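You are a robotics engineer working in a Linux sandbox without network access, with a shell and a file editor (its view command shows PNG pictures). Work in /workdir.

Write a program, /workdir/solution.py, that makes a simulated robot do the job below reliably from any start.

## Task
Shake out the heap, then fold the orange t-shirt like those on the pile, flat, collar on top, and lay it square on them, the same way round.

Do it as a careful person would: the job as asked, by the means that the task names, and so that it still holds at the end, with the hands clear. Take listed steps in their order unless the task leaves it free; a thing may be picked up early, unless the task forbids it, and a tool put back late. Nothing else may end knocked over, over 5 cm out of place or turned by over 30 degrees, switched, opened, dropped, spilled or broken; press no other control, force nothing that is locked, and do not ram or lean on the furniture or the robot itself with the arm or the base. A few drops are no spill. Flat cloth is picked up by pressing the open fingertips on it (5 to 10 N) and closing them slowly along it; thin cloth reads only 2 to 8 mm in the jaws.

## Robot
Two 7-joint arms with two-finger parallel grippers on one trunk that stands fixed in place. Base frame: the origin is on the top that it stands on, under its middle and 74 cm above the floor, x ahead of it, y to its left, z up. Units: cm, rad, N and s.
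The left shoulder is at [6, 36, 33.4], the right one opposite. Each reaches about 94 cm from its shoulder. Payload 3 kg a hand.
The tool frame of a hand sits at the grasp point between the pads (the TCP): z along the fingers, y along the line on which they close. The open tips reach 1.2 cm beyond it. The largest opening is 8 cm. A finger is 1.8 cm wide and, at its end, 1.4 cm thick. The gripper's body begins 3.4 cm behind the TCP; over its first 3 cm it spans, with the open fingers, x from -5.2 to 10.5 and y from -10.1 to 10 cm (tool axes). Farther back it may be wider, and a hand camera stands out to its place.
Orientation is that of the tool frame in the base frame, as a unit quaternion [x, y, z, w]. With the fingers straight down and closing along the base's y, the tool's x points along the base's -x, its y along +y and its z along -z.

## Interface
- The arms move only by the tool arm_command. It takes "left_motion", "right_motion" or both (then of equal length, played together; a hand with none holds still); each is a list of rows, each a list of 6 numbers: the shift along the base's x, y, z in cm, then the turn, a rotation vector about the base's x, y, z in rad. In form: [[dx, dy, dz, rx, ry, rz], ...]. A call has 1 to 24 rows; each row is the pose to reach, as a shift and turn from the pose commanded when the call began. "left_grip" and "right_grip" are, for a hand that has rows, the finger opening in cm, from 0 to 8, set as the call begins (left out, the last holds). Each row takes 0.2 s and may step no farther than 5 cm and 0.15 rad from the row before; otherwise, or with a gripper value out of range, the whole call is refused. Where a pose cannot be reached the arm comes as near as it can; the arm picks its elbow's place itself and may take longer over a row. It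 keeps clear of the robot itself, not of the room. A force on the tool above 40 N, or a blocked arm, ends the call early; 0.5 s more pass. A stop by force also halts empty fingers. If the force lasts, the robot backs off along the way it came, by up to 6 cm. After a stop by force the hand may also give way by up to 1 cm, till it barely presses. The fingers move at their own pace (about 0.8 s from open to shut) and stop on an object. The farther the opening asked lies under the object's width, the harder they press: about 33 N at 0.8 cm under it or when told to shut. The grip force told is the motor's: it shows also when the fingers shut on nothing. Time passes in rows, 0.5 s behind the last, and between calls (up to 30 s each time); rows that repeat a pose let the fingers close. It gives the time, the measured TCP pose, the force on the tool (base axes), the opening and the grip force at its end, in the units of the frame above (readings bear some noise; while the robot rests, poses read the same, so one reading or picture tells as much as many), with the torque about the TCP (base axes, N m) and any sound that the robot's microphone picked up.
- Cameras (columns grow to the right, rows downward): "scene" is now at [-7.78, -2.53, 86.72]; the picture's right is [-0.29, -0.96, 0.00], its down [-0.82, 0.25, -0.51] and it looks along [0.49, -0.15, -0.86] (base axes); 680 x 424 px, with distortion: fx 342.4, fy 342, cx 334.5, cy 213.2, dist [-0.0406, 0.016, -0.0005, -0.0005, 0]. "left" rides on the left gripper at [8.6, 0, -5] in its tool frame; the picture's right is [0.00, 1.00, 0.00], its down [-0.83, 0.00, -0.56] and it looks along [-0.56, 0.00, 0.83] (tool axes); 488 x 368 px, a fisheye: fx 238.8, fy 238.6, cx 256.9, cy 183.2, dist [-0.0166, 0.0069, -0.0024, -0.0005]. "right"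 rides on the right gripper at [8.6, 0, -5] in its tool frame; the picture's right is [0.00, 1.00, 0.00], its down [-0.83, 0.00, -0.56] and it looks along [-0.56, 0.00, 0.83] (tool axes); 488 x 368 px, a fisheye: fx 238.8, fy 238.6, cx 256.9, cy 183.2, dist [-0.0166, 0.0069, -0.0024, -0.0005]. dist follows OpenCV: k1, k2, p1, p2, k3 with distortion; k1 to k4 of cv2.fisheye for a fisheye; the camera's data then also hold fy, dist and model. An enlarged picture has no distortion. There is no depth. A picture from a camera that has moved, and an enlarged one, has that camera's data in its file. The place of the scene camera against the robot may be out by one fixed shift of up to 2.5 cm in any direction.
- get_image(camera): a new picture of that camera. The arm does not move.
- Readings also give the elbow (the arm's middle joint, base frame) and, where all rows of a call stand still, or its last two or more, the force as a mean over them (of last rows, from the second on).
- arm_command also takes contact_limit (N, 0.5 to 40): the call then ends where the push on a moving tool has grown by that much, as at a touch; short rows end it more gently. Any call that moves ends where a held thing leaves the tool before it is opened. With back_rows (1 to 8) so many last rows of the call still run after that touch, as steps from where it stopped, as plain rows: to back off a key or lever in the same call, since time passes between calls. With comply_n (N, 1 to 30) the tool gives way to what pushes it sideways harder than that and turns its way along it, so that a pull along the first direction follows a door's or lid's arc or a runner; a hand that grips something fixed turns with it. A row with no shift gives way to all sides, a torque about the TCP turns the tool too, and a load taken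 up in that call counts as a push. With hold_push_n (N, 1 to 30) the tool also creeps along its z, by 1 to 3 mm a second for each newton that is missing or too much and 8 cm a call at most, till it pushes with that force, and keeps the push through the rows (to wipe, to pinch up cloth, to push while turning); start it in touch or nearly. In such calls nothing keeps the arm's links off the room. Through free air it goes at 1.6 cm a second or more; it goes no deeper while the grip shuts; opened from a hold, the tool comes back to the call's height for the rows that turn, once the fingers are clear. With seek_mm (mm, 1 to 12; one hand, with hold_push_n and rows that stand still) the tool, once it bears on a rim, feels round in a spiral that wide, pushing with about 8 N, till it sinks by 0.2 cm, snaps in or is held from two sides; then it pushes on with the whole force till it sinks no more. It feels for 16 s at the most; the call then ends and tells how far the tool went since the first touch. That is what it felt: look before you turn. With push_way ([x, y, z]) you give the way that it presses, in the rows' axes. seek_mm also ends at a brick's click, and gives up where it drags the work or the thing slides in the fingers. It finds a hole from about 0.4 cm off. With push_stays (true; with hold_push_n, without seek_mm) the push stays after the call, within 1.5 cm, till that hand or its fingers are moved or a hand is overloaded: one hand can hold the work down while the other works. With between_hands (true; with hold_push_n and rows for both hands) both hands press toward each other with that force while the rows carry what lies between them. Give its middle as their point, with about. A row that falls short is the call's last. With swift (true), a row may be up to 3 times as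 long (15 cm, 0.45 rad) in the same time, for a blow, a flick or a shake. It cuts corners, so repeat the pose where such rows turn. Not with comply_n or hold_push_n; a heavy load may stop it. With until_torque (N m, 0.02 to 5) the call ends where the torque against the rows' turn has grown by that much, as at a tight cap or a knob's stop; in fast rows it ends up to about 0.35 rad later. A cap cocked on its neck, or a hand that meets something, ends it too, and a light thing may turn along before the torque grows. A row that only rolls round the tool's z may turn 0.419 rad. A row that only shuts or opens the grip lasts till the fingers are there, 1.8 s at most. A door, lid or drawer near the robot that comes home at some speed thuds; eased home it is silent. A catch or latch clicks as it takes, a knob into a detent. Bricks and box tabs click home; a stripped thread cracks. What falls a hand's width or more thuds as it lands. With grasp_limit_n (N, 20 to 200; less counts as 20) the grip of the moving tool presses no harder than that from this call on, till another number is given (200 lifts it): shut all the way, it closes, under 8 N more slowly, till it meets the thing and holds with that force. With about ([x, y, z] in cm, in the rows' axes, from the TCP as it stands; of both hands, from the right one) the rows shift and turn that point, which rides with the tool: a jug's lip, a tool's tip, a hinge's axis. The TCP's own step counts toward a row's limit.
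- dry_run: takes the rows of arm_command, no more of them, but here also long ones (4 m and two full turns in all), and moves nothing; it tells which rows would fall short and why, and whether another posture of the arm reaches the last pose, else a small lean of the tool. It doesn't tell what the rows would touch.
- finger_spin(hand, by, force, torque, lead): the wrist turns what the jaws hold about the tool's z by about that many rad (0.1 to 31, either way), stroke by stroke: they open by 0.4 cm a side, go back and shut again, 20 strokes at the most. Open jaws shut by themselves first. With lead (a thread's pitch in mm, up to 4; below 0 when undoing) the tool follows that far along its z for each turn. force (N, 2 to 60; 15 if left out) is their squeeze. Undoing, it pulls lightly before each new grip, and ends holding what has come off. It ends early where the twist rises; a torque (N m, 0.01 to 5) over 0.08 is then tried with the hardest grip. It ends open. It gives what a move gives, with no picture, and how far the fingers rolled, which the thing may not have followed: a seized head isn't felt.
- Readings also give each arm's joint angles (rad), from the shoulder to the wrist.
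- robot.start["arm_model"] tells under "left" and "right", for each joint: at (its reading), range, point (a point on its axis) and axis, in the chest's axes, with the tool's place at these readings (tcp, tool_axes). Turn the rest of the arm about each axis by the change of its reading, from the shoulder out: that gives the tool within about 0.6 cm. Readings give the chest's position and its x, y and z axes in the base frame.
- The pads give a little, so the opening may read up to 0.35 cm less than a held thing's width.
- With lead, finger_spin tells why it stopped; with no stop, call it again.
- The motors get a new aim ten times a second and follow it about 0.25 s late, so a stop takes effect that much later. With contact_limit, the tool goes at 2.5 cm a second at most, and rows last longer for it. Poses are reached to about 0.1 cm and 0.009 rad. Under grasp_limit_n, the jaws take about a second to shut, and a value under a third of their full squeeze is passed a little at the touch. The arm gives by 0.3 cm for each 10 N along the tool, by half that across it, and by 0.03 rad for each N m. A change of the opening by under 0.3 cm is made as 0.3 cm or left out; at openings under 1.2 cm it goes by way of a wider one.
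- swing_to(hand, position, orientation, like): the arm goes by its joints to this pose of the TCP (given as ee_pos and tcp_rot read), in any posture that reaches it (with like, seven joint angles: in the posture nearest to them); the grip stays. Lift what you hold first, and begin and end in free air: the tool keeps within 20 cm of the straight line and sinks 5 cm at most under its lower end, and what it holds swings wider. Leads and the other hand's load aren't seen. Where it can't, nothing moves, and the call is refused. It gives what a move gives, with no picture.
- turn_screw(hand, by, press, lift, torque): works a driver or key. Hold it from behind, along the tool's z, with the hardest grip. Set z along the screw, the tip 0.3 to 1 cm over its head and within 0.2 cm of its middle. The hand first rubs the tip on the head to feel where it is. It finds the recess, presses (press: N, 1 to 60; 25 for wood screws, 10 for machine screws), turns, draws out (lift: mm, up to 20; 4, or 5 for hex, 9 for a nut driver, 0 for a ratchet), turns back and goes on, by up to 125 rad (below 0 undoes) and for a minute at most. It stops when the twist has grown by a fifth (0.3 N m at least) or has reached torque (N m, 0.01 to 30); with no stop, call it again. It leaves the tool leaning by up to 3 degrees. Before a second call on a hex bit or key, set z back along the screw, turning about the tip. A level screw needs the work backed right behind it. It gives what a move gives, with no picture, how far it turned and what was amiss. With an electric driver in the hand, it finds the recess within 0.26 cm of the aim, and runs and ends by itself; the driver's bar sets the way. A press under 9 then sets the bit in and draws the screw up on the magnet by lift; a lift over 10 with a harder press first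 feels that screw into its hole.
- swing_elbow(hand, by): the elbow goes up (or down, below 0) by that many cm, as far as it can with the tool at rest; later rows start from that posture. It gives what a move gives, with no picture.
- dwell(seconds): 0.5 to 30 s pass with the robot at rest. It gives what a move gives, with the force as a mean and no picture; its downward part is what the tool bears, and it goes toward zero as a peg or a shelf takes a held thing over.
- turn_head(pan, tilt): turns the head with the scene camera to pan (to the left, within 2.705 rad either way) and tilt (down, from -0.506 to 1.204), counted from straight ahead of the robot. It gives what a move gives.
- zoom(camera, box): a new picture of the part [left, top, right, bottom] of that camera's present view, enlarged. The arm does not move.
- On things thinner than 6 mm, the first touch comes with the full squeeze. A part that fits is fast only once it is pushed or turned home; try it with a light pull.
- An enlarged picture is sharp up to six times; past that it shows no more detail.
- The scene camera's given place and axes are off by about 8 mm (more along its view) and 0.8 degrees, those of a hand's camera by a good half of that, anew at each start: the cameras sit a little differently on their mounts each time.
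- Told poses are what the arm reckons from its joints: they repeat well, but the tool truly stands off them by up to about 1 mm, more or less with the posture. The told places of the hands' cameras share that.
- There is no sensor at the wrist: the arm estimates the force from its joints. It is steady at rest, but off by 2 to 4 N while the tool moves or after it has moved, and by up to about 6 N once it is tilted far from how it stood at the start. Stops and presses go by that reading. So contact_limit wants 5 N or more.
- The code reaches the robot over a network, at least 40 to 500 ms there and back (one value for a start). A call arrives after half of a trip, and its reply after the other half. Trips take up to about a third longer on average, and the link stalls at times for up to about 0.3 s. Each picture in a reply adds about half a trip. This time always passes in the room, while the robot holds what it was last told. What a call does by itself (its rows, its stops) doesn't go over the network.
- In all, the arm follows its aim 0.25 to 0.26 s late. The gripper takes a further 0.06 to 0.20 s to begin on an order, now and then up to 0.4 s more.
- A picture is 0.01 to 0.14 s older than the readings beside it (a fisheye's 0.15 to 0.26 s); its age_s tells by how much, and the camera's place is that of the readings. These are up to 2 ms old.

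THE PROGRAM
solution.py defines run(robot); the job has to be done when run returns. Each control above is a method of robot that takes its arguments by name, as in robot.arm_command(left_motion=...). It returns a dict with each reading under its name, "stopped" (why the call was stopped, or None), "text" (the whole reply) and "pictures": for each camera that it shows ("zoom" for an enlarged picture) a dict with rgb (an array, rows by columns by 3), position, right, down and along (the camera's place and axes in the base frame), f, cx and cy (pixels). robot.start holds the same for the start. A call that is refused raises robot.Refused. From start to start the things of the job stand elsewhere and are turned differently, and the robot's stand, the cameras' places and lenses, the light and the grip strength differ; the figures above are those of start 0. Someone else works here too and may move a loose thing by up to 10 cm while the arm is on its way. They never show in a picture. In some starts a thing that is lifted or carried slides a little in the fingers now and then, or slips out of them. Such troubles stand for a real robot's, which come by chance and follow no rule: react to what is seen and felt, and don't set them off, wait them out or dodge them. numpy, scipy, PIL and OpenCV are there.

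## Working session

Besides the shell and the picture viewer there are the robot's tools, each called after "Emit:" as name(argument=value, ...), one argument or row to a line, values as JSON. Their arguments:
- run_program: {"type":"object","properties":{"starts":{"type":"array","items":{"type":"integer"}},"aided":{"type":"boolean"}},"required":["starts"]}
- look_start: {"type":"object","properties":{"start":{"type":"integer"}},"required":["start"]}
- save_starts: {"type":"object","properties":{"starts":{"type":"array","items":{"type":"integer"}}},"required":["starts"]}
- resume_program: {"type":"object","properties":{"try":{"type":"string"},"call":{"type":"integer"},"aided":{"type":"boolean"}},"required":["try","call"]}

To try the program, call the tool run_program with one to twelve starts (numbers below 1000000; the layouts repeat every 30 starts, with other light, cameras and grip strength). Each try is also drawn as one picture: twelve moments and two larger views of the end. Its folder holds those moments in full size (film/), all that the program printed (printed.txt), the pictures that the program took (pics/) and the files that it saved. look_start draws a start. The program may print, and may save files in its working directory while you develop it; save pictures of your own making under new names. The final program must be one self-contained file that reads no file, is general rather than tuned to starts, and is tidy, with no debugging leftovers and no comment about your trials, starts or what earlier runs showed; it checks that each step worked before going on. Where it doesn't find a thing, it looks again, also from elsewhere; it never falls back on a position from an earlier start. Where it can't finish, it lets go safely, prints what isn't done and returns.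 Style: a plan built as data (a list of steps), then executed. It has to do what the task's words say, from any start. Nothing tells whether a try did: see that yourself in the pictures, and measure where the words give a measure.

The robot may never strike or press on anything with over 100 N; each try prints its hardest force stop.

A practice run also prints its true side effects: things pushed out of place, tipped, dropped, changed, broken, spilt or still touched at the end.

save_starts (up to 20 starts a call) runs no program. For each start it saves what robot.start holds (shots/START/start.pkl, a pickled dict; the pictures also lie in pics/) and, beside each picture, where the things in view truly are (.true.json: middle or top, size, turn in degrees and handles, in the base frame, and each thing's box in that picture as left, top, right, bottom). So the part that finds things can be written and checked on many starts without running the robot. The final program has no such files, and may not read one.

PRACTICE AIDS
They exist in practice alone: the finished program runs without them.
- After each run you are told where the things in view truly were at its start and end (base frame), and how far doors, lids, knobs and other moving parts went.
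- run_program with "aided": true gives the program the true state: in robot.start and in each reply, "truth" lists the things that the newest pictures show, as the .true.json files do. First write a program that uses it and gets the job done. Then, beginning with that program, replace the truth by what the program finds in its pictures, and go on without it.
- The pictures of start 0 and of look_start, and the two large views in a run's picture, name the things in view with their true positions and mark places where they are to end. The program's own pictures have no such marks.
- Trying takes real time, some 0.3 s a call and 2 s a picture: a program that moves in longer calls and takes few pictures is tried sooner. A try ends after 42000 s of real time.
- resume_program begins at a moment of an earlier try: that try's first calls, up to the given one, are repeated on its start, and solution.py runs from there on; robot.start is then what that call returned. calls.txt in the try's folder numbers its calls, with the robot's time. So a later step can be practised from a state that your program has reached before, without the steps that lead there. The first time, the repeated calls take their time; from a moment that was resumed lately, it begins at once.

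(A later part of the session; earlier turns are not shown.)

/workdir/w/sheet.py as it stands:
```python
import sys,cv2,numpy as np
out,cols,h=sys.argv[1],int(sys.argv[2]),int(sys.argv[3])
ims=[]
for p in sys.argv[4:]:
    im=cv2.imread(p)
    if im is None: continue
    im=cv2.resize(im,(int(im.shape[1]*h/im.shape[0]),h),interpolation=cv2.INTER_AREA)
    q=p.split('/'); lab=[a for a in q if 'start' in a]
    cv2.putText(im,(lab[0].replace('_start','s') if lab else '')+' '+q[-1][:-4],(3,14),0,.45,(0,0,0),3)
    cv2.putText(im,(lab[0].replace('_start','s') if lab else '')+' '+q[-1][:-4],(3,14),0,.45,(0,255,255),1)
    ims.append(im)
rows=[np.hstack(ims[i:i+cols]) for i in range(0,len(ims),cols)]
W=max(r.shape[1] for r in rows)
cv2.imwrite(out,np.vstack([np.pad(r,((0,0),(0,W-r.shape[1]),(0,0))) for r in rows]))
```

View /workdir/w/m.png

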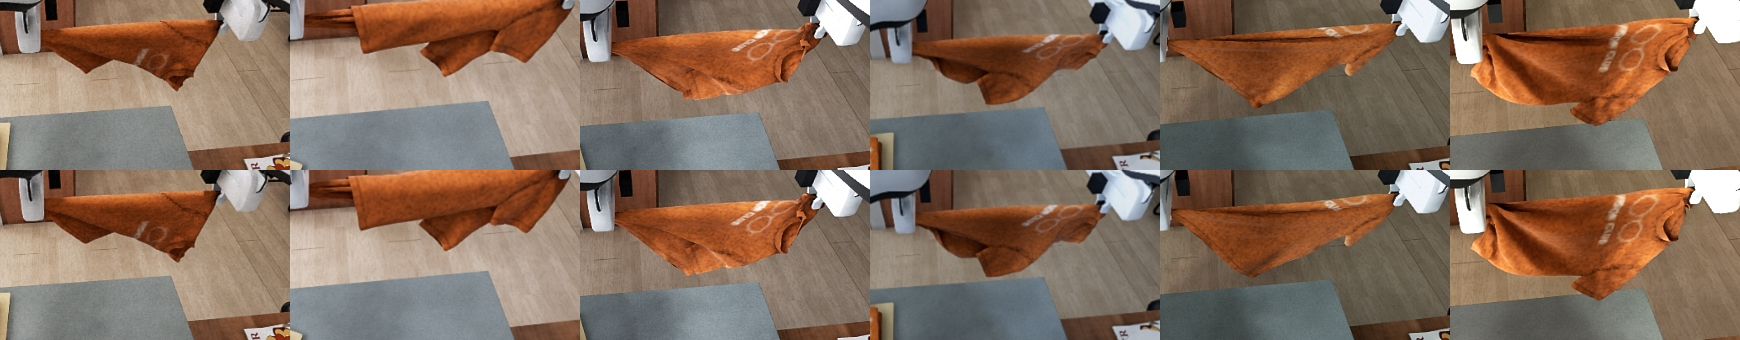

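```bash
cd /workdir; ls; ls w runs | head -100; cat w/dbg.py; cat w/base.py
```

```text
pics
runs
shots
solution.py
start0
w
runs:
002_start1
004_start0
005_start0
005_start1
005_start2
005_start6
006_start0
006_start1
006_start13
006_start17
006_start19
006_start2
006_start3
006_start4
006_start5
006_start6
006_start8
006_start9

w:
base.py
dbg.py
e1.py
geo.py
kin.py
lib0.py
m.png
m0.png
m1.png
m2.png
mock0.py
mont.py
sheet.py
t1.py
t2.py
t3.py
t4.py
t5.py
t6.py
import time, traceback
TRUTH = {}
_LOG = []
def log(*a):
    _LOG.append(" ".join(str(x) for x in a))
    with open("log.txt", "w") as f:
        f.write("\n".join(_LOG) + "\n")
def note_truth(r):
    for t in r.get("truth") or []:
        if t["name"] == "orange t-shirt":
            if t["own_corners"] != TRUTH.get("own_corners"):
                log("    T", t["own_corners"], t["neck"], t["lies_open"], t["top_z"])
            TRUTH.update(t)
_N = [0]
def show(name, rgb, mask=None, pts=(), lines=()):
    im = np.ascontiguousarray(rgb[:, :, ::-1]).copy()
    if mask is not None:
        cv2.drawContours(im, cv2.findContours(mask.astype(np.uint8), cv2.RETR_LIST, cv2.CHAIN_APPROX_NONE)[0], -1, (0, 255, 0), 1)
    for l in lines:
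        cv2.polylines(im, [np.int32(to_pixels(np.array(l)))], True, (255, 255, 0), 1)
    for p in pts:
        cv2.circle(im, tuple(int(v) for v in to_pixels(np.array(p)[:2])), 3, (255, 0, 0), -1)
    _N[0] += 1
    cv2.imwrite("d%02d_%s.png" % (_N[0], name), im)
import cv2
import numpy as np
from scipy.spatial.transform import Rotation as Rot

HANDS = ("left", "right")
OTHER = {"left": "right", "right": "left"}
SHOULDER = {"left": np.array([6.0, 36.0, 33.4]), "right": np.array([6.0, -36.0, 33.4])}
INWARD = {"left": -90.0, "right": 90.0}
DOWN = Rot.from_quat([0, 1, 0, 0])
TIP = 1.2
RES = 4.0
X_TOP, Y_TOP, MAP_SHAPE = 70.0, 62.0, (288, 480)


def unit(v):
    v = np.asarray(v, float)
    return v / (np.linalg.norm(v) + 1e-9)


def heading(v):
    return float(np.degrees(np.arctan2(v[1], v[0])))


def direction(deg):
    return np.array([np.cos(np.radians(deg)), np.sin(np.radians(deg))])


def wrap(deg, period=360.0):
    return (deg + period / 2) % period - period / 2


def pose(xy, z, yaw, lean=(0.0, 0.0)):
    return np.array([xy[0], xy[1], z, yaw, lean[0], lean[1]], float)


def attitude(p):
    lean = Rot.from_rotvec(np.radians([p[5], -p[4], 0.0]))
    return lean * Rot.from_euler("z", p[3], degrees=True) * DOWN


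def reaching(hand, xy, z, yaw):
    out = np.asarray(xy, float) - SHOULDER[hand][:2]
    r = np.linalg.norm(out)
    for lean in sorted(range(-24, 62, 2), key=abs):
        s, c = np.sin(np.radians(lean)), np.cos(np.radians(lean))
        span = np.hypot(r - 20.7 * s - 8.8 * c, z + 20.7 * c - 8.8 * s - SHOULDER[hand][2])
        if 23.0 <= span <= 68.0:
            break
    else:
        lean = 50 if r > 40 else -24
    return pose(xy, z, yaw, unit(out) * lean)


def project(cam, pts):
    d = np.asarray(pts, float) - cam["position"]
    x, y, z = d @ cam["right"], d @ cam["down"], d @ cam["along"]
    k = cam.get("dist")
    if cam.get("model") == "fisheye":
        r = np.hypot(x, y) + 1e-9
        t = np.minimum(np.arctan2(r, z), 1.5)
        g = t * (1 + k[0] * t ** 2 + k[1] * t ** 4 + k[2] * t ** 6 + k[3] * t ** 8) / r
        a, b = g * x, g * y
    else:
        a, b = x / np.maximum(z, 1e-3), y / np.maximum(z, 1e-3)
        if k is not None:
            r2 = np.minimum(a * a + b * b, 4.0)
            g = 1 + k[0] * r2 + k[1] * r2 ** 2 + k[4] * r2 ** 3
            a, b = (a * g + 2 * k[2] * a * b + k[3] * (r2 + 2 * a * a),
                    b * g + k[2] * (r2 + 2 * b * b) + 2 * k[3] * a * b)
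    return np.stack([cam["cx"] + cam["f"] * a, cam["cy"] + cam.get("fy", cam["f"]) * b], -1)


def sample(cam, pts):
    uv = project(cam, pts).astype(np.float32)
    rgb = cv2.remap(cam["rgb"], uv[..., 0], uv[..., 1], cv2.INTER_LINEAR)
    h, w = cam["rgb"].shape[:2]
    seen = (uv[..., 0] > 1) & (uv[..., 0] < w - 2) & (uv[..., 1] > 1) & (uv[..., 1] < h - 2)
    if cam.get("model") == "fisheye":
        seen &= (uv[..., 1] < 0.67 * h) & (np.hypot(uv[..., 0] - cam["cx"], uv[..., 1] - cam["cy"]) < 0.97 * cam["f"])
    return rgb, seen


GRID = np.stack(np.meshgrid(X_TOP - np.arange(MAP_SHAPE[0]) / RES,
                            Y_TOP - np.arange(MAP_SHAPE[1]) / RES, indexing="ij"), -1)


def top_view(cam, z=0.3):
    return sample(cam, np.dstack([GRID, np.full(MAP_SHAPE, z)]))


def to_pixels(xy):
    xy = np.asarray(xy, float)
    return np.stack([(Y_TOP - xy[..., 1]) * RES, (X_TOP - xy[..., 0]) * RES], -1)


def to_table(px):
    px = np.asarray(px, float)
    return np.stack([X_TOP - px[..., 1] / RES, Y_TOP - px[..., 0] / RES], -1)


def warmth(rgb):
    f = cv2.GaussianBlur(rgb.astype(np.float32), (0, 0), 0.7) + 4
    return (f[..., 0] - f[..., 2]) / f[..., 0], (f[..., 0] - f[..., 1]) / f[..., 0]


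def orange(rgb):
    over_blue, over_green = warmth(rgb)
    return (over_blue > 0.42) & (over_green > 0.2)


def disc(cm):
    n = 2 * int(round(cm * RES)) + 1
    return cv2.getStructuringElement(cv2.MORPH_ELLIPSE, (n, n))


def grow(mask, cm):
    op = cv2.dilate if cm > 0 else cv2.erode
    return op(mask.astype(np.uint8), disc(abs(cm))) > 0


def largest(mask):
    outlines = cv2.findContours(mask.astype(np.uint8), cv2.RETR_EXTERNAL, cv2.CHAIN_APPROX_NONE)[0]
    out = np.zeros(mask.shape, np.uint8)
    if outlines:
        cv2.drawContours(out, [max(outlines, key=cv2.contourArea)], -1, 1, -1)
    return out > 0


def outline(mask):
    found = cv2.findContours(mask.astype(np.uint8), cv2.RETR_EXTERNAL, cv2.CHAIN_APPROX_NONE)[0]
    return to_table(max(found, key=cv2.contourArea)[:, 0])


def table_edges(cam):
    rgb, seen = top_view(cam, 0.0)
    warm = np.where(seen & ~grow(orange(rgb) & (GRID[..., 1] > -38), 1), warmth(rgb)[0], np.nan)
    xs, ys = GRID[:, 0, 0], GRID[0, :, 1]

    def step(profile, at, lo, hi):
        profile = np.array([np.median(v[np.isfinite(v)]) if np.isfinite(v).any() else np.nan for v in profile])
        jump = np.nan_to_num(np.abs(profile[4:] - profile[:-4])) * ((at[2:-2] > lo) & (at[2:-2] < hi))
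        near = np.abs(np.arange(len(jump)) - jump.argmax()) <= 3
        return float(np.average(at[2:-2][near], weights=jump[near] + 1e-9))

    far = step(warm[:, (ys > -38) & (ys < 5)], xs, 46, 66)
    side = step(warm[(xs > 22) & (xs < far - 2)].T, ys, -54, -36)
    return far, side


class Rig:
    def __init__(self, robot):
        self.robot = robot
        self.state = robot.start
        self.at = {}
        for h in HANDS:
            x_axis = Rot.from_quat(self.state[h + "_tcp_rot"]).apply([1, 0, 0])
            self.at[h] = pose(self.tcp(h), self.tcp(h)[2], heading(-x_axis))

    def tcp(self, hand):
        return np.array(self.state[hand + "_ee_pos"], float)

    def width(self, hand):
        return self.state[hand + "_width"]

    def picture(self, camera):
        r = self.robot.get_image(camera=camera)
        note_truth(r)
        return r["pictures"][camera]

    def command(self, **args):
        t0 = time.time()
        self.state = s = self.robot.arm_command(**args)
        log("  t=%.1f" % s["t"], *["%s %s w%.2f F%s" % (h[0], s[h + "_ee_pos"], s[h + "_width"], s[h + "_ft_force"]) for h in HANDS],
            s["stopped"] or "", "%.0fs" % (time.time() - t0), {k: v for k, v in args.items() if "motion" not in k} or "")
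        return s["stopped"]

    def move(self, *legs, step=4.8, rest=0, grip=None, **options):
        hands = [h for h in HANDS if any(h in leg for leg in legs) or h in (grip or {})]
        turn = 0.4 if options.get("swift") else 0.13
        now = {h: self.at[h] for h in hands}
        rows = []
        for leg in legs:
            goal = {h: leg.get(h, now[h]) for h in hands}
            n = max(max(np.linalg.norm(goal[h][:3] - now[h][:3]) / leg.get("step", step),
                        np.radians(np.linalg.norm(goal[h][3:] - now[h][3:])) / turn) for h in hands)
            n = max(1, int(np.ceil(n - 1e-6)))
            rows += [{h: now[h] + (goal[h] - now[h]) * (i + 1) / n for h in hands} for i in range(n)]
            now = goal
        rows += [now] * rest
        args = {h + "_grip": float(w) for h, w in (grip or {}).items()}
        while rows:
            part, rows = rows[:24], rows[24:]
            for h in hands:
                back = Rot.from_quat(self.state[h + "_tcp_rot"]).inv()
                motion = np.array([np.r_[r[h][:3] - self.tcp(h), (attitude(r[h]) * back).as_rotvec()] for r in part])
                args[h + "_motion"] = self.legal(motion, options.get("swift")).tolist()
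            stopped = self.command(**args, **options)
            args = {}
            for h in hands:
                self.at[h] = part[-1][h].copy()
                if stopped or np.linalg.norm(self.tcp(h) - self.at[h][:3]) > 0.8:
                    log("  OFF", h, np.round(self.at[h], 1))
                    self.at[h][:3] = self.tcp(h)
            if stopped:
                return stopped
        return None

    @staticmethod
    def legal(motion, swift):
        scale = 3 if swift else 1
        last = np.zeros(6)
        for row in motion:
            for part, limit in ((slice(0, 3), 4.98 * scale), (slice(3, 6), 0.149 * scale)):
                d = row[part] - last[part]
                row[part] = last[part] + d * min(1.0, limit / (np.linalg.norm(d) + 1e-9))
            last = row
        return motion

    def still(self, hands, rows=1, grip=None, **options):
        args = {h + "_motion": [[0.0] * 6] * rows for h in hands}
        if grip is not None:
            args.update({h + "_grip": float(grip) for h in hands})
        stopped = self.command(**args, **options)
        for h in hands:
            self.at[h][:3] = self.tcp(h)
        return stopped
```

```bash
cd /workdir; cat w/e1.py; cat w/mock0.py; cat w/kin.py; cat w/geo.py
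```

```text
SURVEY = {"left": pose((35, 2), 42, -90), "right": pose((35, -30), 42, 90)}
class Job:
    def __init__(s, robot):
        s.rig = Rig(robot); s.robot = robot
        s.push = int(abs(robot.start["left_ee_pos"][0]) * 100) % 3 != 0
    def region(s, cams):
        m = (GRID[..., 0] < s.far + 0.2) & (GRID[..., 1] > s.side + 0.5) & (GRID[..., 1] < 14)
        return m
    def look(s, hands, name):
        vs = [top_view(s.rig.picture(h)) for h in hands]
        m = s.region(0) & np.any([v[1] for v in vs], 0)
        for rgb, seen in vs:
            m &= orange(rgb) | ~seen
        s.rgb = np.mean([v[0] for v in vs], 0).astype(np.uint8)
        return largest(grow(grow(m, -0.25), 0.25))
    def yaw_for(s, h, yaw):
        return INWARD[h] + wrap(yaw - INWARD[h], 180)
    def pinch(s, h, xy, yaw, w=5):
        r = s.rig
        r.move({h: pose(xy, 9, yaw)}, {h: pose(xy, 2.5, yaw)}, {h: pose(xy, 1.7 if s.push else 1.15, yaw)}, grip={h: w})
        if s.push:
            r.still([h], 3, hold_push_n=7)
            r.still([h], 1, grip=0, hold_push_n=7)
        else:
            r.still([h], 1, grip=0)
        return r.width(h) > 0.1
    def hang_length(s, h):
        cam = s.rig.picture("scene"); p = s.rig.tcp(h)
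        Z, Y = np.meshgrid(np.arange(0, 70, .25), np.arange(-13, 13, .25), indexing="ij")
        rgb, seen = sample(cam, np.dstack([Z * 0 + p[0], p[1] + Y, p[2] - Z]))
        m = largest(orange(rgb) & seen & (Z > 8))
        return float(Z[m].max()) if m.sum() > 200 else 0.0
    def run(s):
        r = s.rig
        r.move(SURVEY)
        s.robot.turn_head(pan=-0.1, tilt=0.85)
        s.far, s.side = table_edges(r.picture("right"))
        log("table", s.far, s.side, "push", s.push)
        for k in range(3):
            m = s.look(HANDS, "heap"); c = GRID[m].mean(0); o = outline(m)
            ok = (np.linalg.norm(o - SHOULDER["right"][:2], axis=1) > 26) & (o[:, 0] < s.far - 2)
            tip = o[np.argmax(np.linalg.norm(o - c, axis=1) * ok)]
            d = unit(c - tip); xy = tip + 2.2 * d
            show("heap", s.rgb, m, [xy])
            r.move({"left": pose((40, 22), 36, -90), "right": pose(xy, 14, s.yaw_for("right", heading(d)))})
            if s.pinch("right", xy, s.yaw_for("right", heading(d))): break
            r.move({"right": pose(xy, 12, r.at["right"][3])}, SURVEY, grip={"right": 5})
        h = "right"; L0 = 0
        for k in range(4):
            g = OTHER[h]; sg = 1 if h == "left" else -1
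            y0 = -22 if h == "left" else -4
            top = reaching(h, (40, y0), 62, INWARD[h])
            away = pose((40, -48 if g == "right" else 22), 30, INWARD[g])
            up = r.at[h].copy(); up[2] += 9
            upg = r.at[g].copy(); upg[2] += 5; upg[1] -= sg * 8
            r.move({h: up, g: upg}, {h: top, g: away}, grip={g: 5})
            if k == 0:
                low = top.copy(); low[2] -= 14
                r.move({h: low}, {h: top}, {h: low}, {h: top}, step=14.5, swift=True)
            L = s.hang_length(h)
            log("hang", h, L, r.width(h))
            if L < 10: return
            zt = min(62, L + 3); ze = max(L - 22, 10)
            y1 = y0 + sg * 1.15 * (zt - ze)
            r.move({h: reaching(h, (40, y0), zt, INWARD[h])},
                   {h: reaching(h, (40, y1), ze, INWARD[h]), g: pose((40, y0 - sg * 2), 24, INWARD[g]), "step": 4})
            m = s.look([g], "tip")
            if not m.any(): return
            o = outline(m); p = r.tcp(h)
            tip = o[np.argmax(np.linalg.norm(o - p[:2], axis=1) * (sg * (p[1] - o[:, 1]) > 0))]
            near = GRID[m & (np.linalg.norm(GRID - tip, axis=-1) < 4)]
            d = unit(near.mean(0) - tip); xy = tip + 2.0 * d
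            L2 = np.linalg.norm(xy - p[:2]) + p[2] - 4
            show("tip", s.rgb, m, [xy])
            log("tip", g, np.round(xy, 1), "L2 %.1f" % L2)
            r.picture("scene")
            if not s.pinch(g, xy, s.yaw_for(g, heading(d))):
                log("MISS"); continue
            if k >= 2 or (k >= 1 and L2 < L0 + 3): break
            L0 = L2
            h = g
        D = L2 - 8
        def pair(x, z, D): return {"left": reaching("left", (x, -17 + D / 2), z, -90), "right": reaching("right", (x, -17 - D / 2), z, 90)}
        up = r.at[g].copy(); up[2] += 12
        r.move({g: up}, pair(42, 48, D))
        r.move(pair(42, 48, D + 16), step=1.0, contact_limit=6)
        D = np.linalg.norm(r.tcp("left") - r.tcp("right")); log("taut %.1f" % D)
        r.picture("scene")
        D -= 1.5
        r.move(pair(42, 48, D), pair(42, 36, D), pair(42, 48, D), pair(42, 36, D), pair(42, 48, D), step=14, swift=True)
        for c in ("scene", "left", "right"): r.picture(c)
        r.move(pair(26, 42, D), pair(26, 24, D), pair(46, 6, D), pair(51, 2, D), step=3.5)
        r.move(pair(51, 2, D), rest=2, grip={"left": 4, "right": 4})
        r.move(pair(51, 10, D), SURVEY)
        m = s.look(HANDS, "laid"); show("laid", s.rgb, m, TRUTH.get("own_corners", []))
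        r.move({"left": pose((40, 45), 42, -90), "right": pose((40, -58), 42, 90)})
        s.robot.zoom(camera="scene", box=[190, 200, 540, 420])
def run(robot):
    t0 = time.time()
    try:
        Job(robot).run()
    except Exception:
        log(traceback.format_exc()); print(traceback.format_exc()[-300:])
    print("wall %.0f %.0f" % (t0 % 10000, time.time() - t0))
import sys,pickle,numpy as np,os
from scipy.spatial.transform import Rotation as Rot
import kin
class R:
    class Refused(Exception):pass
    def __init__(s,i):
        s.start=pickle.load(open(f'/workdir/shots/{i}/start.pkl','rb')); s.s=dict(s.start); s.q={h:None for h in('left','right')}
    def get_image(s,camera): return s.start
    def zoom(s,**k): return s.start
    def turn_head(s,**k): return s.s
    def arm_command(s,**k):
        s.s=dict(s.s)
        for h in('left','right'):
            if h+'_motion' in k:
                m=np.array(k[h+'_motion']); d=np.diff(np.vstack([np.zeros(6),m]),axis=0); f=3 if k.get('swift') else 1
                assert len(m)<=24 and np.linalg.norm(d[:,:3],axis=1).max()<=5*f and np.linalg.norm(d[:,3:],axis=1).max()<=.15*f
                for row in m:
                    p=np.array(s.s[h+'_ee_pos'])+row[:3]; Q=Rot.from_rotvec(row[3:])*Rot.from_quat(s.s[h+'_tcp_rot'])
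                    s.q[h],e=kin.ik(h,p,Q,s.q[h])
                    if e>.3: print('unreach',h,p.round(1),round(e,1))
                s.s[h+'_ee_pos']=p.round(2).tolist(); s.s[h+'_tcp_rot']=Q.as_quat().tolist(); n=len(m)
            if h+'_grip' in k: s.s[h+'_width']=max(.4,k[h+'_grip'])
        s.s['t']+=n*.2+.8
        return s.s
sys.path.insert(0,'/workdir'); import solution
os.makedirs('/tmp/mk',exist_ok=True); os.chdir('/tmp/mk')
solution.Job.hang_length=lambda s,h:50
solution.run(R(int(sys.argv[1])))
import numpy as np,pickle
from scipy.spatial.transform import Rotation as Rot
from scipy.optimize import least_squares
M=pickle.load(open('/workdir/shots/0/start.pkl','rb'))['arm_model']
DOWN=Rot.from_quat([0,1,0,0])
def rod(a,t):
    K=np.array([[0,-a[2],a[1]],[a[2],0,-a[0]],[-a[1],a[0],0]]);return np.eye(3)+np.sin(t)*K+(1-np.cos(t))*K@K
def fk(h,q,full=False):
    m=M[h];R=np.eye(3);t=np.array([0,0,33.4]);pts=[];axs=[]
    for i in range(7):
        a=np.array(m['axis'][i]);a/=np.linalg.norm(a);p=np.array(m['point'][i])
        pts.append(R@p+t);axs.append(R@a)
        r=rod(a,q[i]-m['at'][i]); t=t+R@(p-r@p); R=R@r
    P=R@np.array(m['tcp'])+t; Q=R@np.array(m['tool_axes']).T
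    return (P,Q,np.array(pts),np.array(axs)) if full else (P,Q)
def ik(h,p,R,q0=None,it=80):
    m=M[h];lo,hi=np.array(m['range']).T
    q=np.array(m['at'] if q0 is None else q0,float);Rm=R.as_matrix()
    for _ in range(it):
        P,Q,pts,axs=fk(h,q,True)
        e=np.r_[p-P,20*Rot.from_matrix(Rm@Q.T).as_rotvec()]
        if np.linalg.norm(e)<.02:break
        J=np.vstack([np.cross(axs,P-pts).T,20*axs.T])
        for _ in range(2):
            dq=J.T@np.linalg.solve(J@J.T+4*np.eye(6),e)
            bad=((q<=lo+.03)&(dq<0))|((q>=hi-.03)&(dq>0)); J[:,bad]=0
        dq*=min(1,.3/np.abs(dq).max()); q=np.clip(q+dq,lo+.03,hi-.03)
    return q,np.linalg.norm(e)
def pose(yaw,tilt=0):
    # yaw: direction the camera looks toward (deg); tilt: fingers lean that way
    return Rot.from_euler('z',yaw,degrees=True)*Rot.from_euler('y',-tilt,degrees=True)*DOWN
if __name__=='__main__':
    for z in(1,20,45,62):
      for tilt in(-30,-15,0,20,45,70):
        ok=[]
        q=None
        for r in list(range(50,8,-2)):
            q,e=ik('right',np.array([6+r,-36,z]),pose(0,tilt),q)
            if e<.2: ok.append(r)
        q=None
        for r in list(range(50,100,2)):
            q,e=ik('right',np.array([6+r,-36,z]),pose(0,tilt),q)
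            if e<.2: ok.append(r)
        print(z,tilt,min(ok),max(ok))
    for h,p in(('left',[40,5,10]),('right',[40,-30,10]),('right',[40,0,10]),('left',[40,-25,10])):
        q=None;o=[]
        for s in(1,-1):
            q=None
            for yaw in range(0,s*300,s*15):
                q,e=ik(h,np.array(p),pose(yaw),q)
                if e>.2 or abs(q[2])>.6:break
            o.append(yaw-s*15)
        print(h,p,o)
import numpy as np, cv2, json, pickle
def project(c,P):
    P=np.asarray(P,float); d=P-np.asarray(c['position'])
    x=d@np.asarray(c['right']); y=d@np.asarray(c['down']); z=d@np.asarray(c['along'])
    k=c.get('dist'); fy=c.get('fy',c['f'])
    if c.get('model')=='fisheye':
        r=np.hypot(x,y)+1e-9; th=np.arctan2(r,z); t2=th*th
        td=th*(1+t2*(k[0]+t2*(k[1]+t2*(k[2]+t2*k[3]))))
        a,b=td*x/r,td*y/r
    else:
        z=np.maximum(z,1e-3); a,b=x/z,y/z
        if k is not None and len(k):
            r2=a*a+b*b; g=1+r2*(k[0]+r2*(k[1]+r2*k[4]))
            a,b=a*g+2*k[2]*a*b+k[3]*(r2+2*a*a), b*g+k[2]*(r2+2*b*b)+2*k[3]*a*b
    return np.stack([c['cx']+c['f']*a,c['cy']+fy*b],-1)
def top(c,z=0,x0=-20,x1=70,y0=-60,y1=70,s=8):
    xs=x1-np.arange(int((x1-x0)*s))/s; ys=y1-np.arange(int((y1-y0)*s))/s
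    X,Y=np.meshgrid(xs,ys,indexing='ij')
    uv=project(c,np.stack([X,Y,X*0+z],-1)).astype(np.float32)
    return cv2.remap(c['rgb'],uv[...,0],uv[...,1],cv2.INTER_CUBIC)
def grid(im,x0=-20,x1=70,y0=-60,y1=70,s=8,st=10):
    im=im.copy();o=im.copy()
    for x in range(int(np.ceil(x0/st)*st),int(x1),st):
        cv2.line(o,(0,int((x1-x)*s)),(im.shape[1],int((x1-x)*s)),(255,255,0),1);cv2.putText(im,str(x),(2,int((x1-x)*s)-2),0,.4,(255,255,0),1);cv2.putText(o,str(x),(2,int((x1-x)*s)-2),0,.4,(255,255,0),1)
    for y in range(int(np.ceil(y0/st)*st),int(y1),st):
        cv2.line(o,(int((y1-y)*s),0),(int((y1-y)*s),im.shape[0]),(255,255,0),1);cv2.putText(im,str(y),(int((y1-y)*s)+2,12),0,.4,(255,255,0),1);cv2.putText(o,str(y),(int((y1-y)*s)+2,12),0,.4,(255,255,0),1)
    return cv2.addWeighted(im,.7,o,.3,0)
def load(p):
    c=json.load(open(p[:-4]+'.json')); c['rgb']=cv2.imread(p)[:,:,::-1].copy(); return c
def save(p,im): cv2.imwrite(p,im[:,:,::-1])
```

```bash
cd /workdir; ls runs/006_start0 runs/006_start0/pics runs/006_start0/film; cat runs/006_start0/log.txt | cut -c1-220 | head -70; ls runs/005_start0 runs/004_start0; cat start0/pics/000_scene.true.json 2>/dev/null | head -50
```

```text
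runs/006_start0:
calls.txt
d01_heap.png
d02_tip.png
d03_tip.png
d04_tip.png
d05_laid.png
film
film.png
log.txt
pics
printed.txt
solution.py

runs/006_start0/film:
00_0s.png
01_13s.png
02_19s.png
03_24s.png
04_34s.png
05_37s.png
06_47s.png
07_51s.png
08_63s.png
09_64s.png
10_71s.png
11_78s.png

runs/006_start0/pics:
000_left.json
000_left.png
000_right.json
000_right.png
000_scene.json
000_scene.png
003_right.json
003_right.png
004_left.json
004_left.png
005_right.json
005_right.png
015_scene.json
015_scene.png
017_left.json
017_left.png
018_scene.json
018_scene.png
024_scene.json
024_scene.png
026_right.json
026_right.png
027_scene.json
027_scene.png
033_scene.json
033_scene.png
035_left.json
035_left.png
036_scene.json
036_scene.png
044_scene.json
044_scene.png
046_scene.json
046_scene.png
047_left.json
047_left.png
048_right.json
048_right.png
053_left.json
053_left.png
054_right.json
054_right.png
057_zoom.json
057_zoom.png
  t=3.3 l [34.93, 2.06, 41.97] w8.00 F[0.6, 1.3, -1.6] r [35.03, -29.99, 41.95] w8.00 F[0.1, 0.8, -0.8]  10s 
    T [[38.8, -16.8, 0.1], [39.7, -22.6, 0.1], [40.3, -26.6, 0.2], [38.2, -8.5, 0.1]] [34.6, -27.2, 0.3] 0.24 7.7
table 55.81043431890296 -43.29237310746275 push True
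  t=7.8 l [40.08, 21.99, 35.99] w8.00 F[-0.6, 1.0, -1.7] r [35.94, -7.73, 14.03] w8.00 F[1.4, 1.2, 0.6]  7s 
  t=9.4 l [40.08, 22.01, 36.0] w8.00 F[-0.7, 1.0, -1.7] r [35.93, -7.5, 1.77] w5.00 F[0.4, 0.7, 1.8]  20s {'right_grip': 5.0}
  t=10.6 l [40.07, 21.99, 35.99] w8.00 F[-0.6, 1.1, -1.7] r [36.0, -7.5, 1.57] w4.99 F[0.7, -0.4, 5.2]  40s {'hold_push_n': 7}
  t=13.1 l [40.08, 22.0, 36.0] w8.00 F[-0.7, 1.0, -1.7] r [36.02, -7.51, 1.49] w0.64 F[0.9, 1.3, 6.4]  107s {'right_grip': 0.0, 'hold_push_n': 7}
  t=17.0 l [39.96, 21.96, 29.98] w5.00 F[0.0, 1.5, -0.1] r [39.97, -3.91, 61.76] w0.64 F[1.0, 1.2, -1.6]  151s {'left_grip': 5.0}
  t=19.1 l [39.96, 21.96, 29.98] w5.00 F[0.1, 0.7, 0.0] r [39.95, -4.01, 62.0] w0.64 F[0.9, 1.0, -0.7]  75s {'swift': True}
    T [[36.1, -0.9, 36.6], [47.0, -7.4, 20.4], [42.5, -11.7, 19.8], [40.2, -5.7, 60.5]] [34.5, -3.9, 40.7] 0.11 63.0
hang right 40.0 0.64
  t=23.3 l [40.03, -1.98, 24.05] w5.00 F[0.0, 1.3, -0.6] r [40.04, -32.74, 17.93] w0.63 F[0.6, 1.9, -0.2]  151s 
    T [[38.6, -18.5, 3.8], [46.8, -7.5, 0.2], [42.5, -11.7, 0.1], [40.3, -34.5, 16.5]] [35.5, -30.0, 1.1] 0.27 18.9
tip left [45.9 -8.7] L2 38.6
  t=25.6 l [45.95, -8.73, 1.76] w5.00 F[-1.0, 0.7, 1.6] r [40.04, -32.74, 17.94] w0.63 F[1.0, 1.6, -0.4]  99s {'left_grip': 5.0}
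  t=26.7 l [45.97, -8.76, 1.6] w5.01 F[-0.8, 1.6, 5.8] r [40.04, -32.74, 17.94] w0.63 F[1.0, 1.6, -0.6]  52s {'hold_push_n': 7}
  t=29.5 l [46.02, -8.75, 1.57] w0.47 F[0.4, 0.7, 6.4] r [40.04, -32.74, 17.94] w0.63 F[1.0, 1.6, -0.4]  127s {'left_grip': 0.0, 'hold_push_n': 7}
  t=33.6 l [39.9, -22.02, 61.62] w0.46 F[0.6, 1.9, 0.1] r [39.93, -47.96, 30.04] w4.98 F[-0.5, 1.3, -0.1]  117s {'right_grip': 5.0}
    T [[44.1, -28.0, 37.1], [40.3, -21.5, 60.0], [41.8, -18.0, 30.3], [44.6, -28.0, 17.1]] [34.7, -23.8, 22.9] 0.12 62.5
hang left 55.75 0.46
  t=37.3 l [39.97, 6.76, 33.74] w0.46 F[-0.8, 0.6, -1.1] r [40.12, -24.13, 24.06] w4.98 F[0.5, 1.3, 0.3]  78s 
    T [[44.9, 1.9, 8.1], [40.0, 7.7, 32.4], [40.0, 8.9, 1.4], [45.3, -10.1, 0.1]] [35.2, -4.8, 0.5] 0.2 34.2
tip right [ 37.6 -11.8] L2 48.4
    T [[45.5, 2.5, 8.2], [40.0, 7.7, 32.4], [40.0, 8.9, 1.4], [45.3, -10.1, 0.1]] [35.2, -4.8, 0.5] 0.2 34.2
  t=39.7 l [39.98, 6.77, 33.74] w0.46 F[-0.7, 0.9, -1.0] r [37.54, -11.71, 1.7] w4.98 F[0.6, 0.2, 0.4]  50s {'right_grip': 5.0}
  t=40.9 l [39.97, 6.76, 33.74] w0.46 F[-0.7, 0.9, -1.0] r [37.56, -11.72, 1.56] w4.98 F[-0.5, 1.0, 6.4]  27s {'hold_push_n': 7}
  t=43.6 l [39.97, 6.76, 33.74] w0.46 F[-0.6, 0.8, -1.0] r [37.6, -11.73, 1.57] w0.45 F[0.3, 0.0, 8.1]  86s {'right_grip': 0.0, 'hold_push_n': 7}
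  t=47.0 l [39.99, 21.99, 30.06] w5.03 F[0.4, 0.7, 0.3] r [39.96, -4.12, 61.76] w0.44 F[0.1, 0.2, -0.2]  121s {'left_grip': 5.0}
    T [[47.5, -1.6, 31.6], [37.3, 6.4, 21.5], [35.0, -6.9, 28.5], [42.0, -5.1, 54.9]] [42.0, -5.7, 49.3] 0.13 63.1
hang right 45.75 0.44
  t=51.0 l [40.04, -2.03, 23.93] w5.03 F[0.1, 1.1, -1.3] r [40.06, -32.59, 23.69] w0.44 F[0.6, 0.1, 0.6]  116s 
    T [[48.6, -20.1, 0.2], [36.2, -3.7, 0.2], [35.3, -21.8, 0.1], [42.0, -32.8, 16.6]] [41.5, -32.9, 10.9] 0.26 25.1
tip left [35.7 -5.7] L2 46.9
  t=53.2 l [35.7, -5.71, 1.69] w5.03 F[-0.1, 0.7, -1.0] r [40.06, -32.6, 23.7] w0.44 F[0.2, 0.2, 0.1]  65s {'left_grip': 5.0}
  t=54.4 l [35.74, -5.77, 1.46] w5.03 F[-1.7, 1.8, 9.0] r [40.05, -32.59, 23.71] w0.44 F[0.1, 0.3, 0.1]  39s {'hold_push_n': 7}
  t=56.8 l [35.79, -5.77, 1.47] w0.37 F[0.1, -0.2, 6.2] r [40.06, -32.59, 23.7] w0.44 F[0.2, 0.3, 0.1]  83s {'left_grip': 0.0, 'hold_push_n': 7}
  t=59.7 l [41.91, 2.59, 47.63] w0.37 F[-1.3, 0.2, -0.6] r [41.98, -36.46, 47.99] w0.44 F[0.5, 0.7, 0.0]  107s 
  t=62.6 l [42.03, 7.28, 48.0] w0.37 F[-0.6, -3.0, -0.1] r [41.99, -41.31, 48.02] w0.44 F[0.1, 3.2, -0.9] stopped in row 6 (right hand): the force on the tool changed by as much as was asked; the commanded pose now lies 
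  OFF left [ 42.   10.5  48.  -90.    0.    0. ]
  OFF right [ 42.  -44.5  48.   90.    0.    0. ]
taut 48.6
    T [[47.8, -12.2, 30.7], [42.1, 9.1, 47.5], [39.1, -13.4, 25.8], [43.9, -40.8, 40.7]] [41.9, -35.1, 35.9] 0.21 49.1
  t=64.3 l [41.98, 6.53, 48.12] w0.37 F[-0.3, 0.3, -1.7] r [42.01, -40.56, 48.01] w0.44 F[1.2, 3.7, 0.4]  45s {'swift': True}
    T [[47.5, -12.9, 29.6], [42.1, 8.3, 47.7], [38.2, -13.0, 24.8], [42.7, -41.1, 40.7]] [41.3, -35.3, 35.5] 0.19 48.9
    T [[46.7, -12.6, 28.6], [42.1, 8.3, 47.6], [40.4, -13.2, 24.4], [44.7, -40.3, 40.7]] [41.9, -35.5, 35.3] 0.2 48.9
    T [[47.2, -12.6, 29.0], [42.1, 8.3, 47.6], [39.2, -13.2, 24.1], [44.0, -40.4, 40.5]] [41.2, -35.4, 35.3] 0.19 48.9
  t=68.3 l [28.74, 6.58, 42.93] w0.37 F[-0.3, -0.2, -1.2] r [30.18, -40.12, 42.32] w0.44 F[0.2, 3.4, 0.7] stopped in row 6 (right hand): the arm was blocked (upper arm on something outside); the commanded pose is now the
  OFF left [ 51.    6.5   2.  -90.    0.    0. ]
  OFF right [ 51.  -40.5   2.   90.    0.    0. ]
  t=71.3 l [50.96, 6.53, 2.0] w3.97 F[0.4, 0.8, 0.1] r [50.95, -40.52, 1.96] w4.04 F[0.1, 2.2, 0.6]  55s {'left_grip': 4.0, 'right_grip': 4.0}
  t=73.9 l [35.01, 2.04, 42.03] w3.97 F[0.6, 0.5, -1.6] r [35.02, -30.13, 42.01] w4.04 F[0.3, 0.9, 0.3]  9s 
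    T [[39.8, -23.4, 0.3], [27.5, -5.8, 0.2], [23.2, -29.2, 0.1], [35.5, -40.8, -7.5]] [30.5, -44.5, -2.9] 0.38 5.3
  t=77.5 l [40.12, 44.96, 42.05] w3.97 F[-1.2, 1.1, -0.9] r [39.99, -57.96, 42.0] w4.04 F[1.1, 1.6, 0.7]  10s 
runs/004_start0:
calls.txt
film
film.png
pics
printed.txt
solution.py

runs/005_start0:
calls.txt
film
film.png
pics
printed.txt
solution.py
```

View /workdir/start0/pics/000_scene.png

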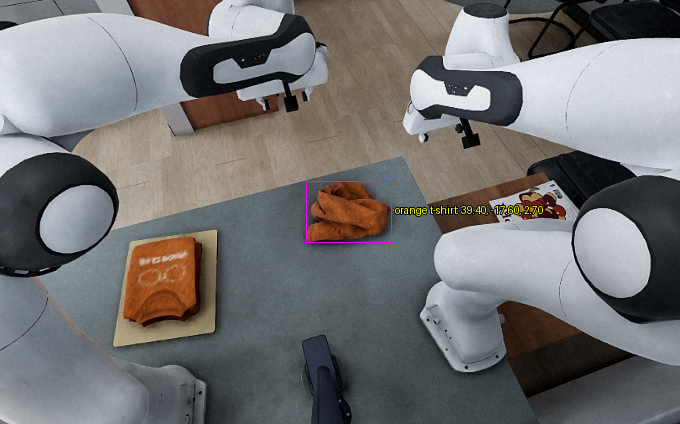

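```bash
cd /workdir; python3 w/sheet.py w/m.png 4 330 runs/006_start*/pics/*_zoom.png; ls runs/005_start*/pics runs/002_start1/pics runs/004_start0/pics | head -120
```

```text
runs/002_start1/pics:
000_left.json
000_left.png
000_right.json
000_right.png
000_scene.json
000_scene.png

runs/004_start0/pics:
000_left.json
000_left.png
000_right.json
000_right.png
000_scene.json
000_scene.png
003_left.json
003_left.png
006_scene.json
006_scene.png
007_zoom.json
007_zoom.png
015_scene.json
015_scene.png
017_left.json
017_left.png
018_scene.json
018_scene.png

runs/005_start0/pics:
000_left.json
000_left.png
000_right.json
000_right.png
000_scene.json
000_scene.png
002_right.json
002_right.png
009_scene.json
009_scene.png
010_left.json
010_left.png
012_scene.json
012_scene.png
013_left.json
013_left.png

runs/005_start1/pics:
000_left.json
000_left.png
000_right.json
000_right.png
000_scene.json
000_scene.png
002_right.json
002_right.png
009_scene.json
009_scene.png
010_left.json
010_left.png
012_scene.json
012_scene.png
013_left.json
013_left.png

runs/005_start2/pics:
000_left.json
000_left.png
000_right.json
000_right.png
000_scene.json
000_scene.png
002_right.json
002_right.png
009_scene.json
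009_scene.png
010_left.json
010_left.png
012_scene.json
012_scene.png
013_left.json
013_left.png

runs/005_start6/pics:
000_left.json
000_left.png
000_right.json
000_right.png
000_scene.json
000_scene.png
002_right.json
002_right.png
009_scene.json
009_scene.png
010_left.json
010_left.png
012_scene.json
012_scene.png
013_left.json
013_left.png
```

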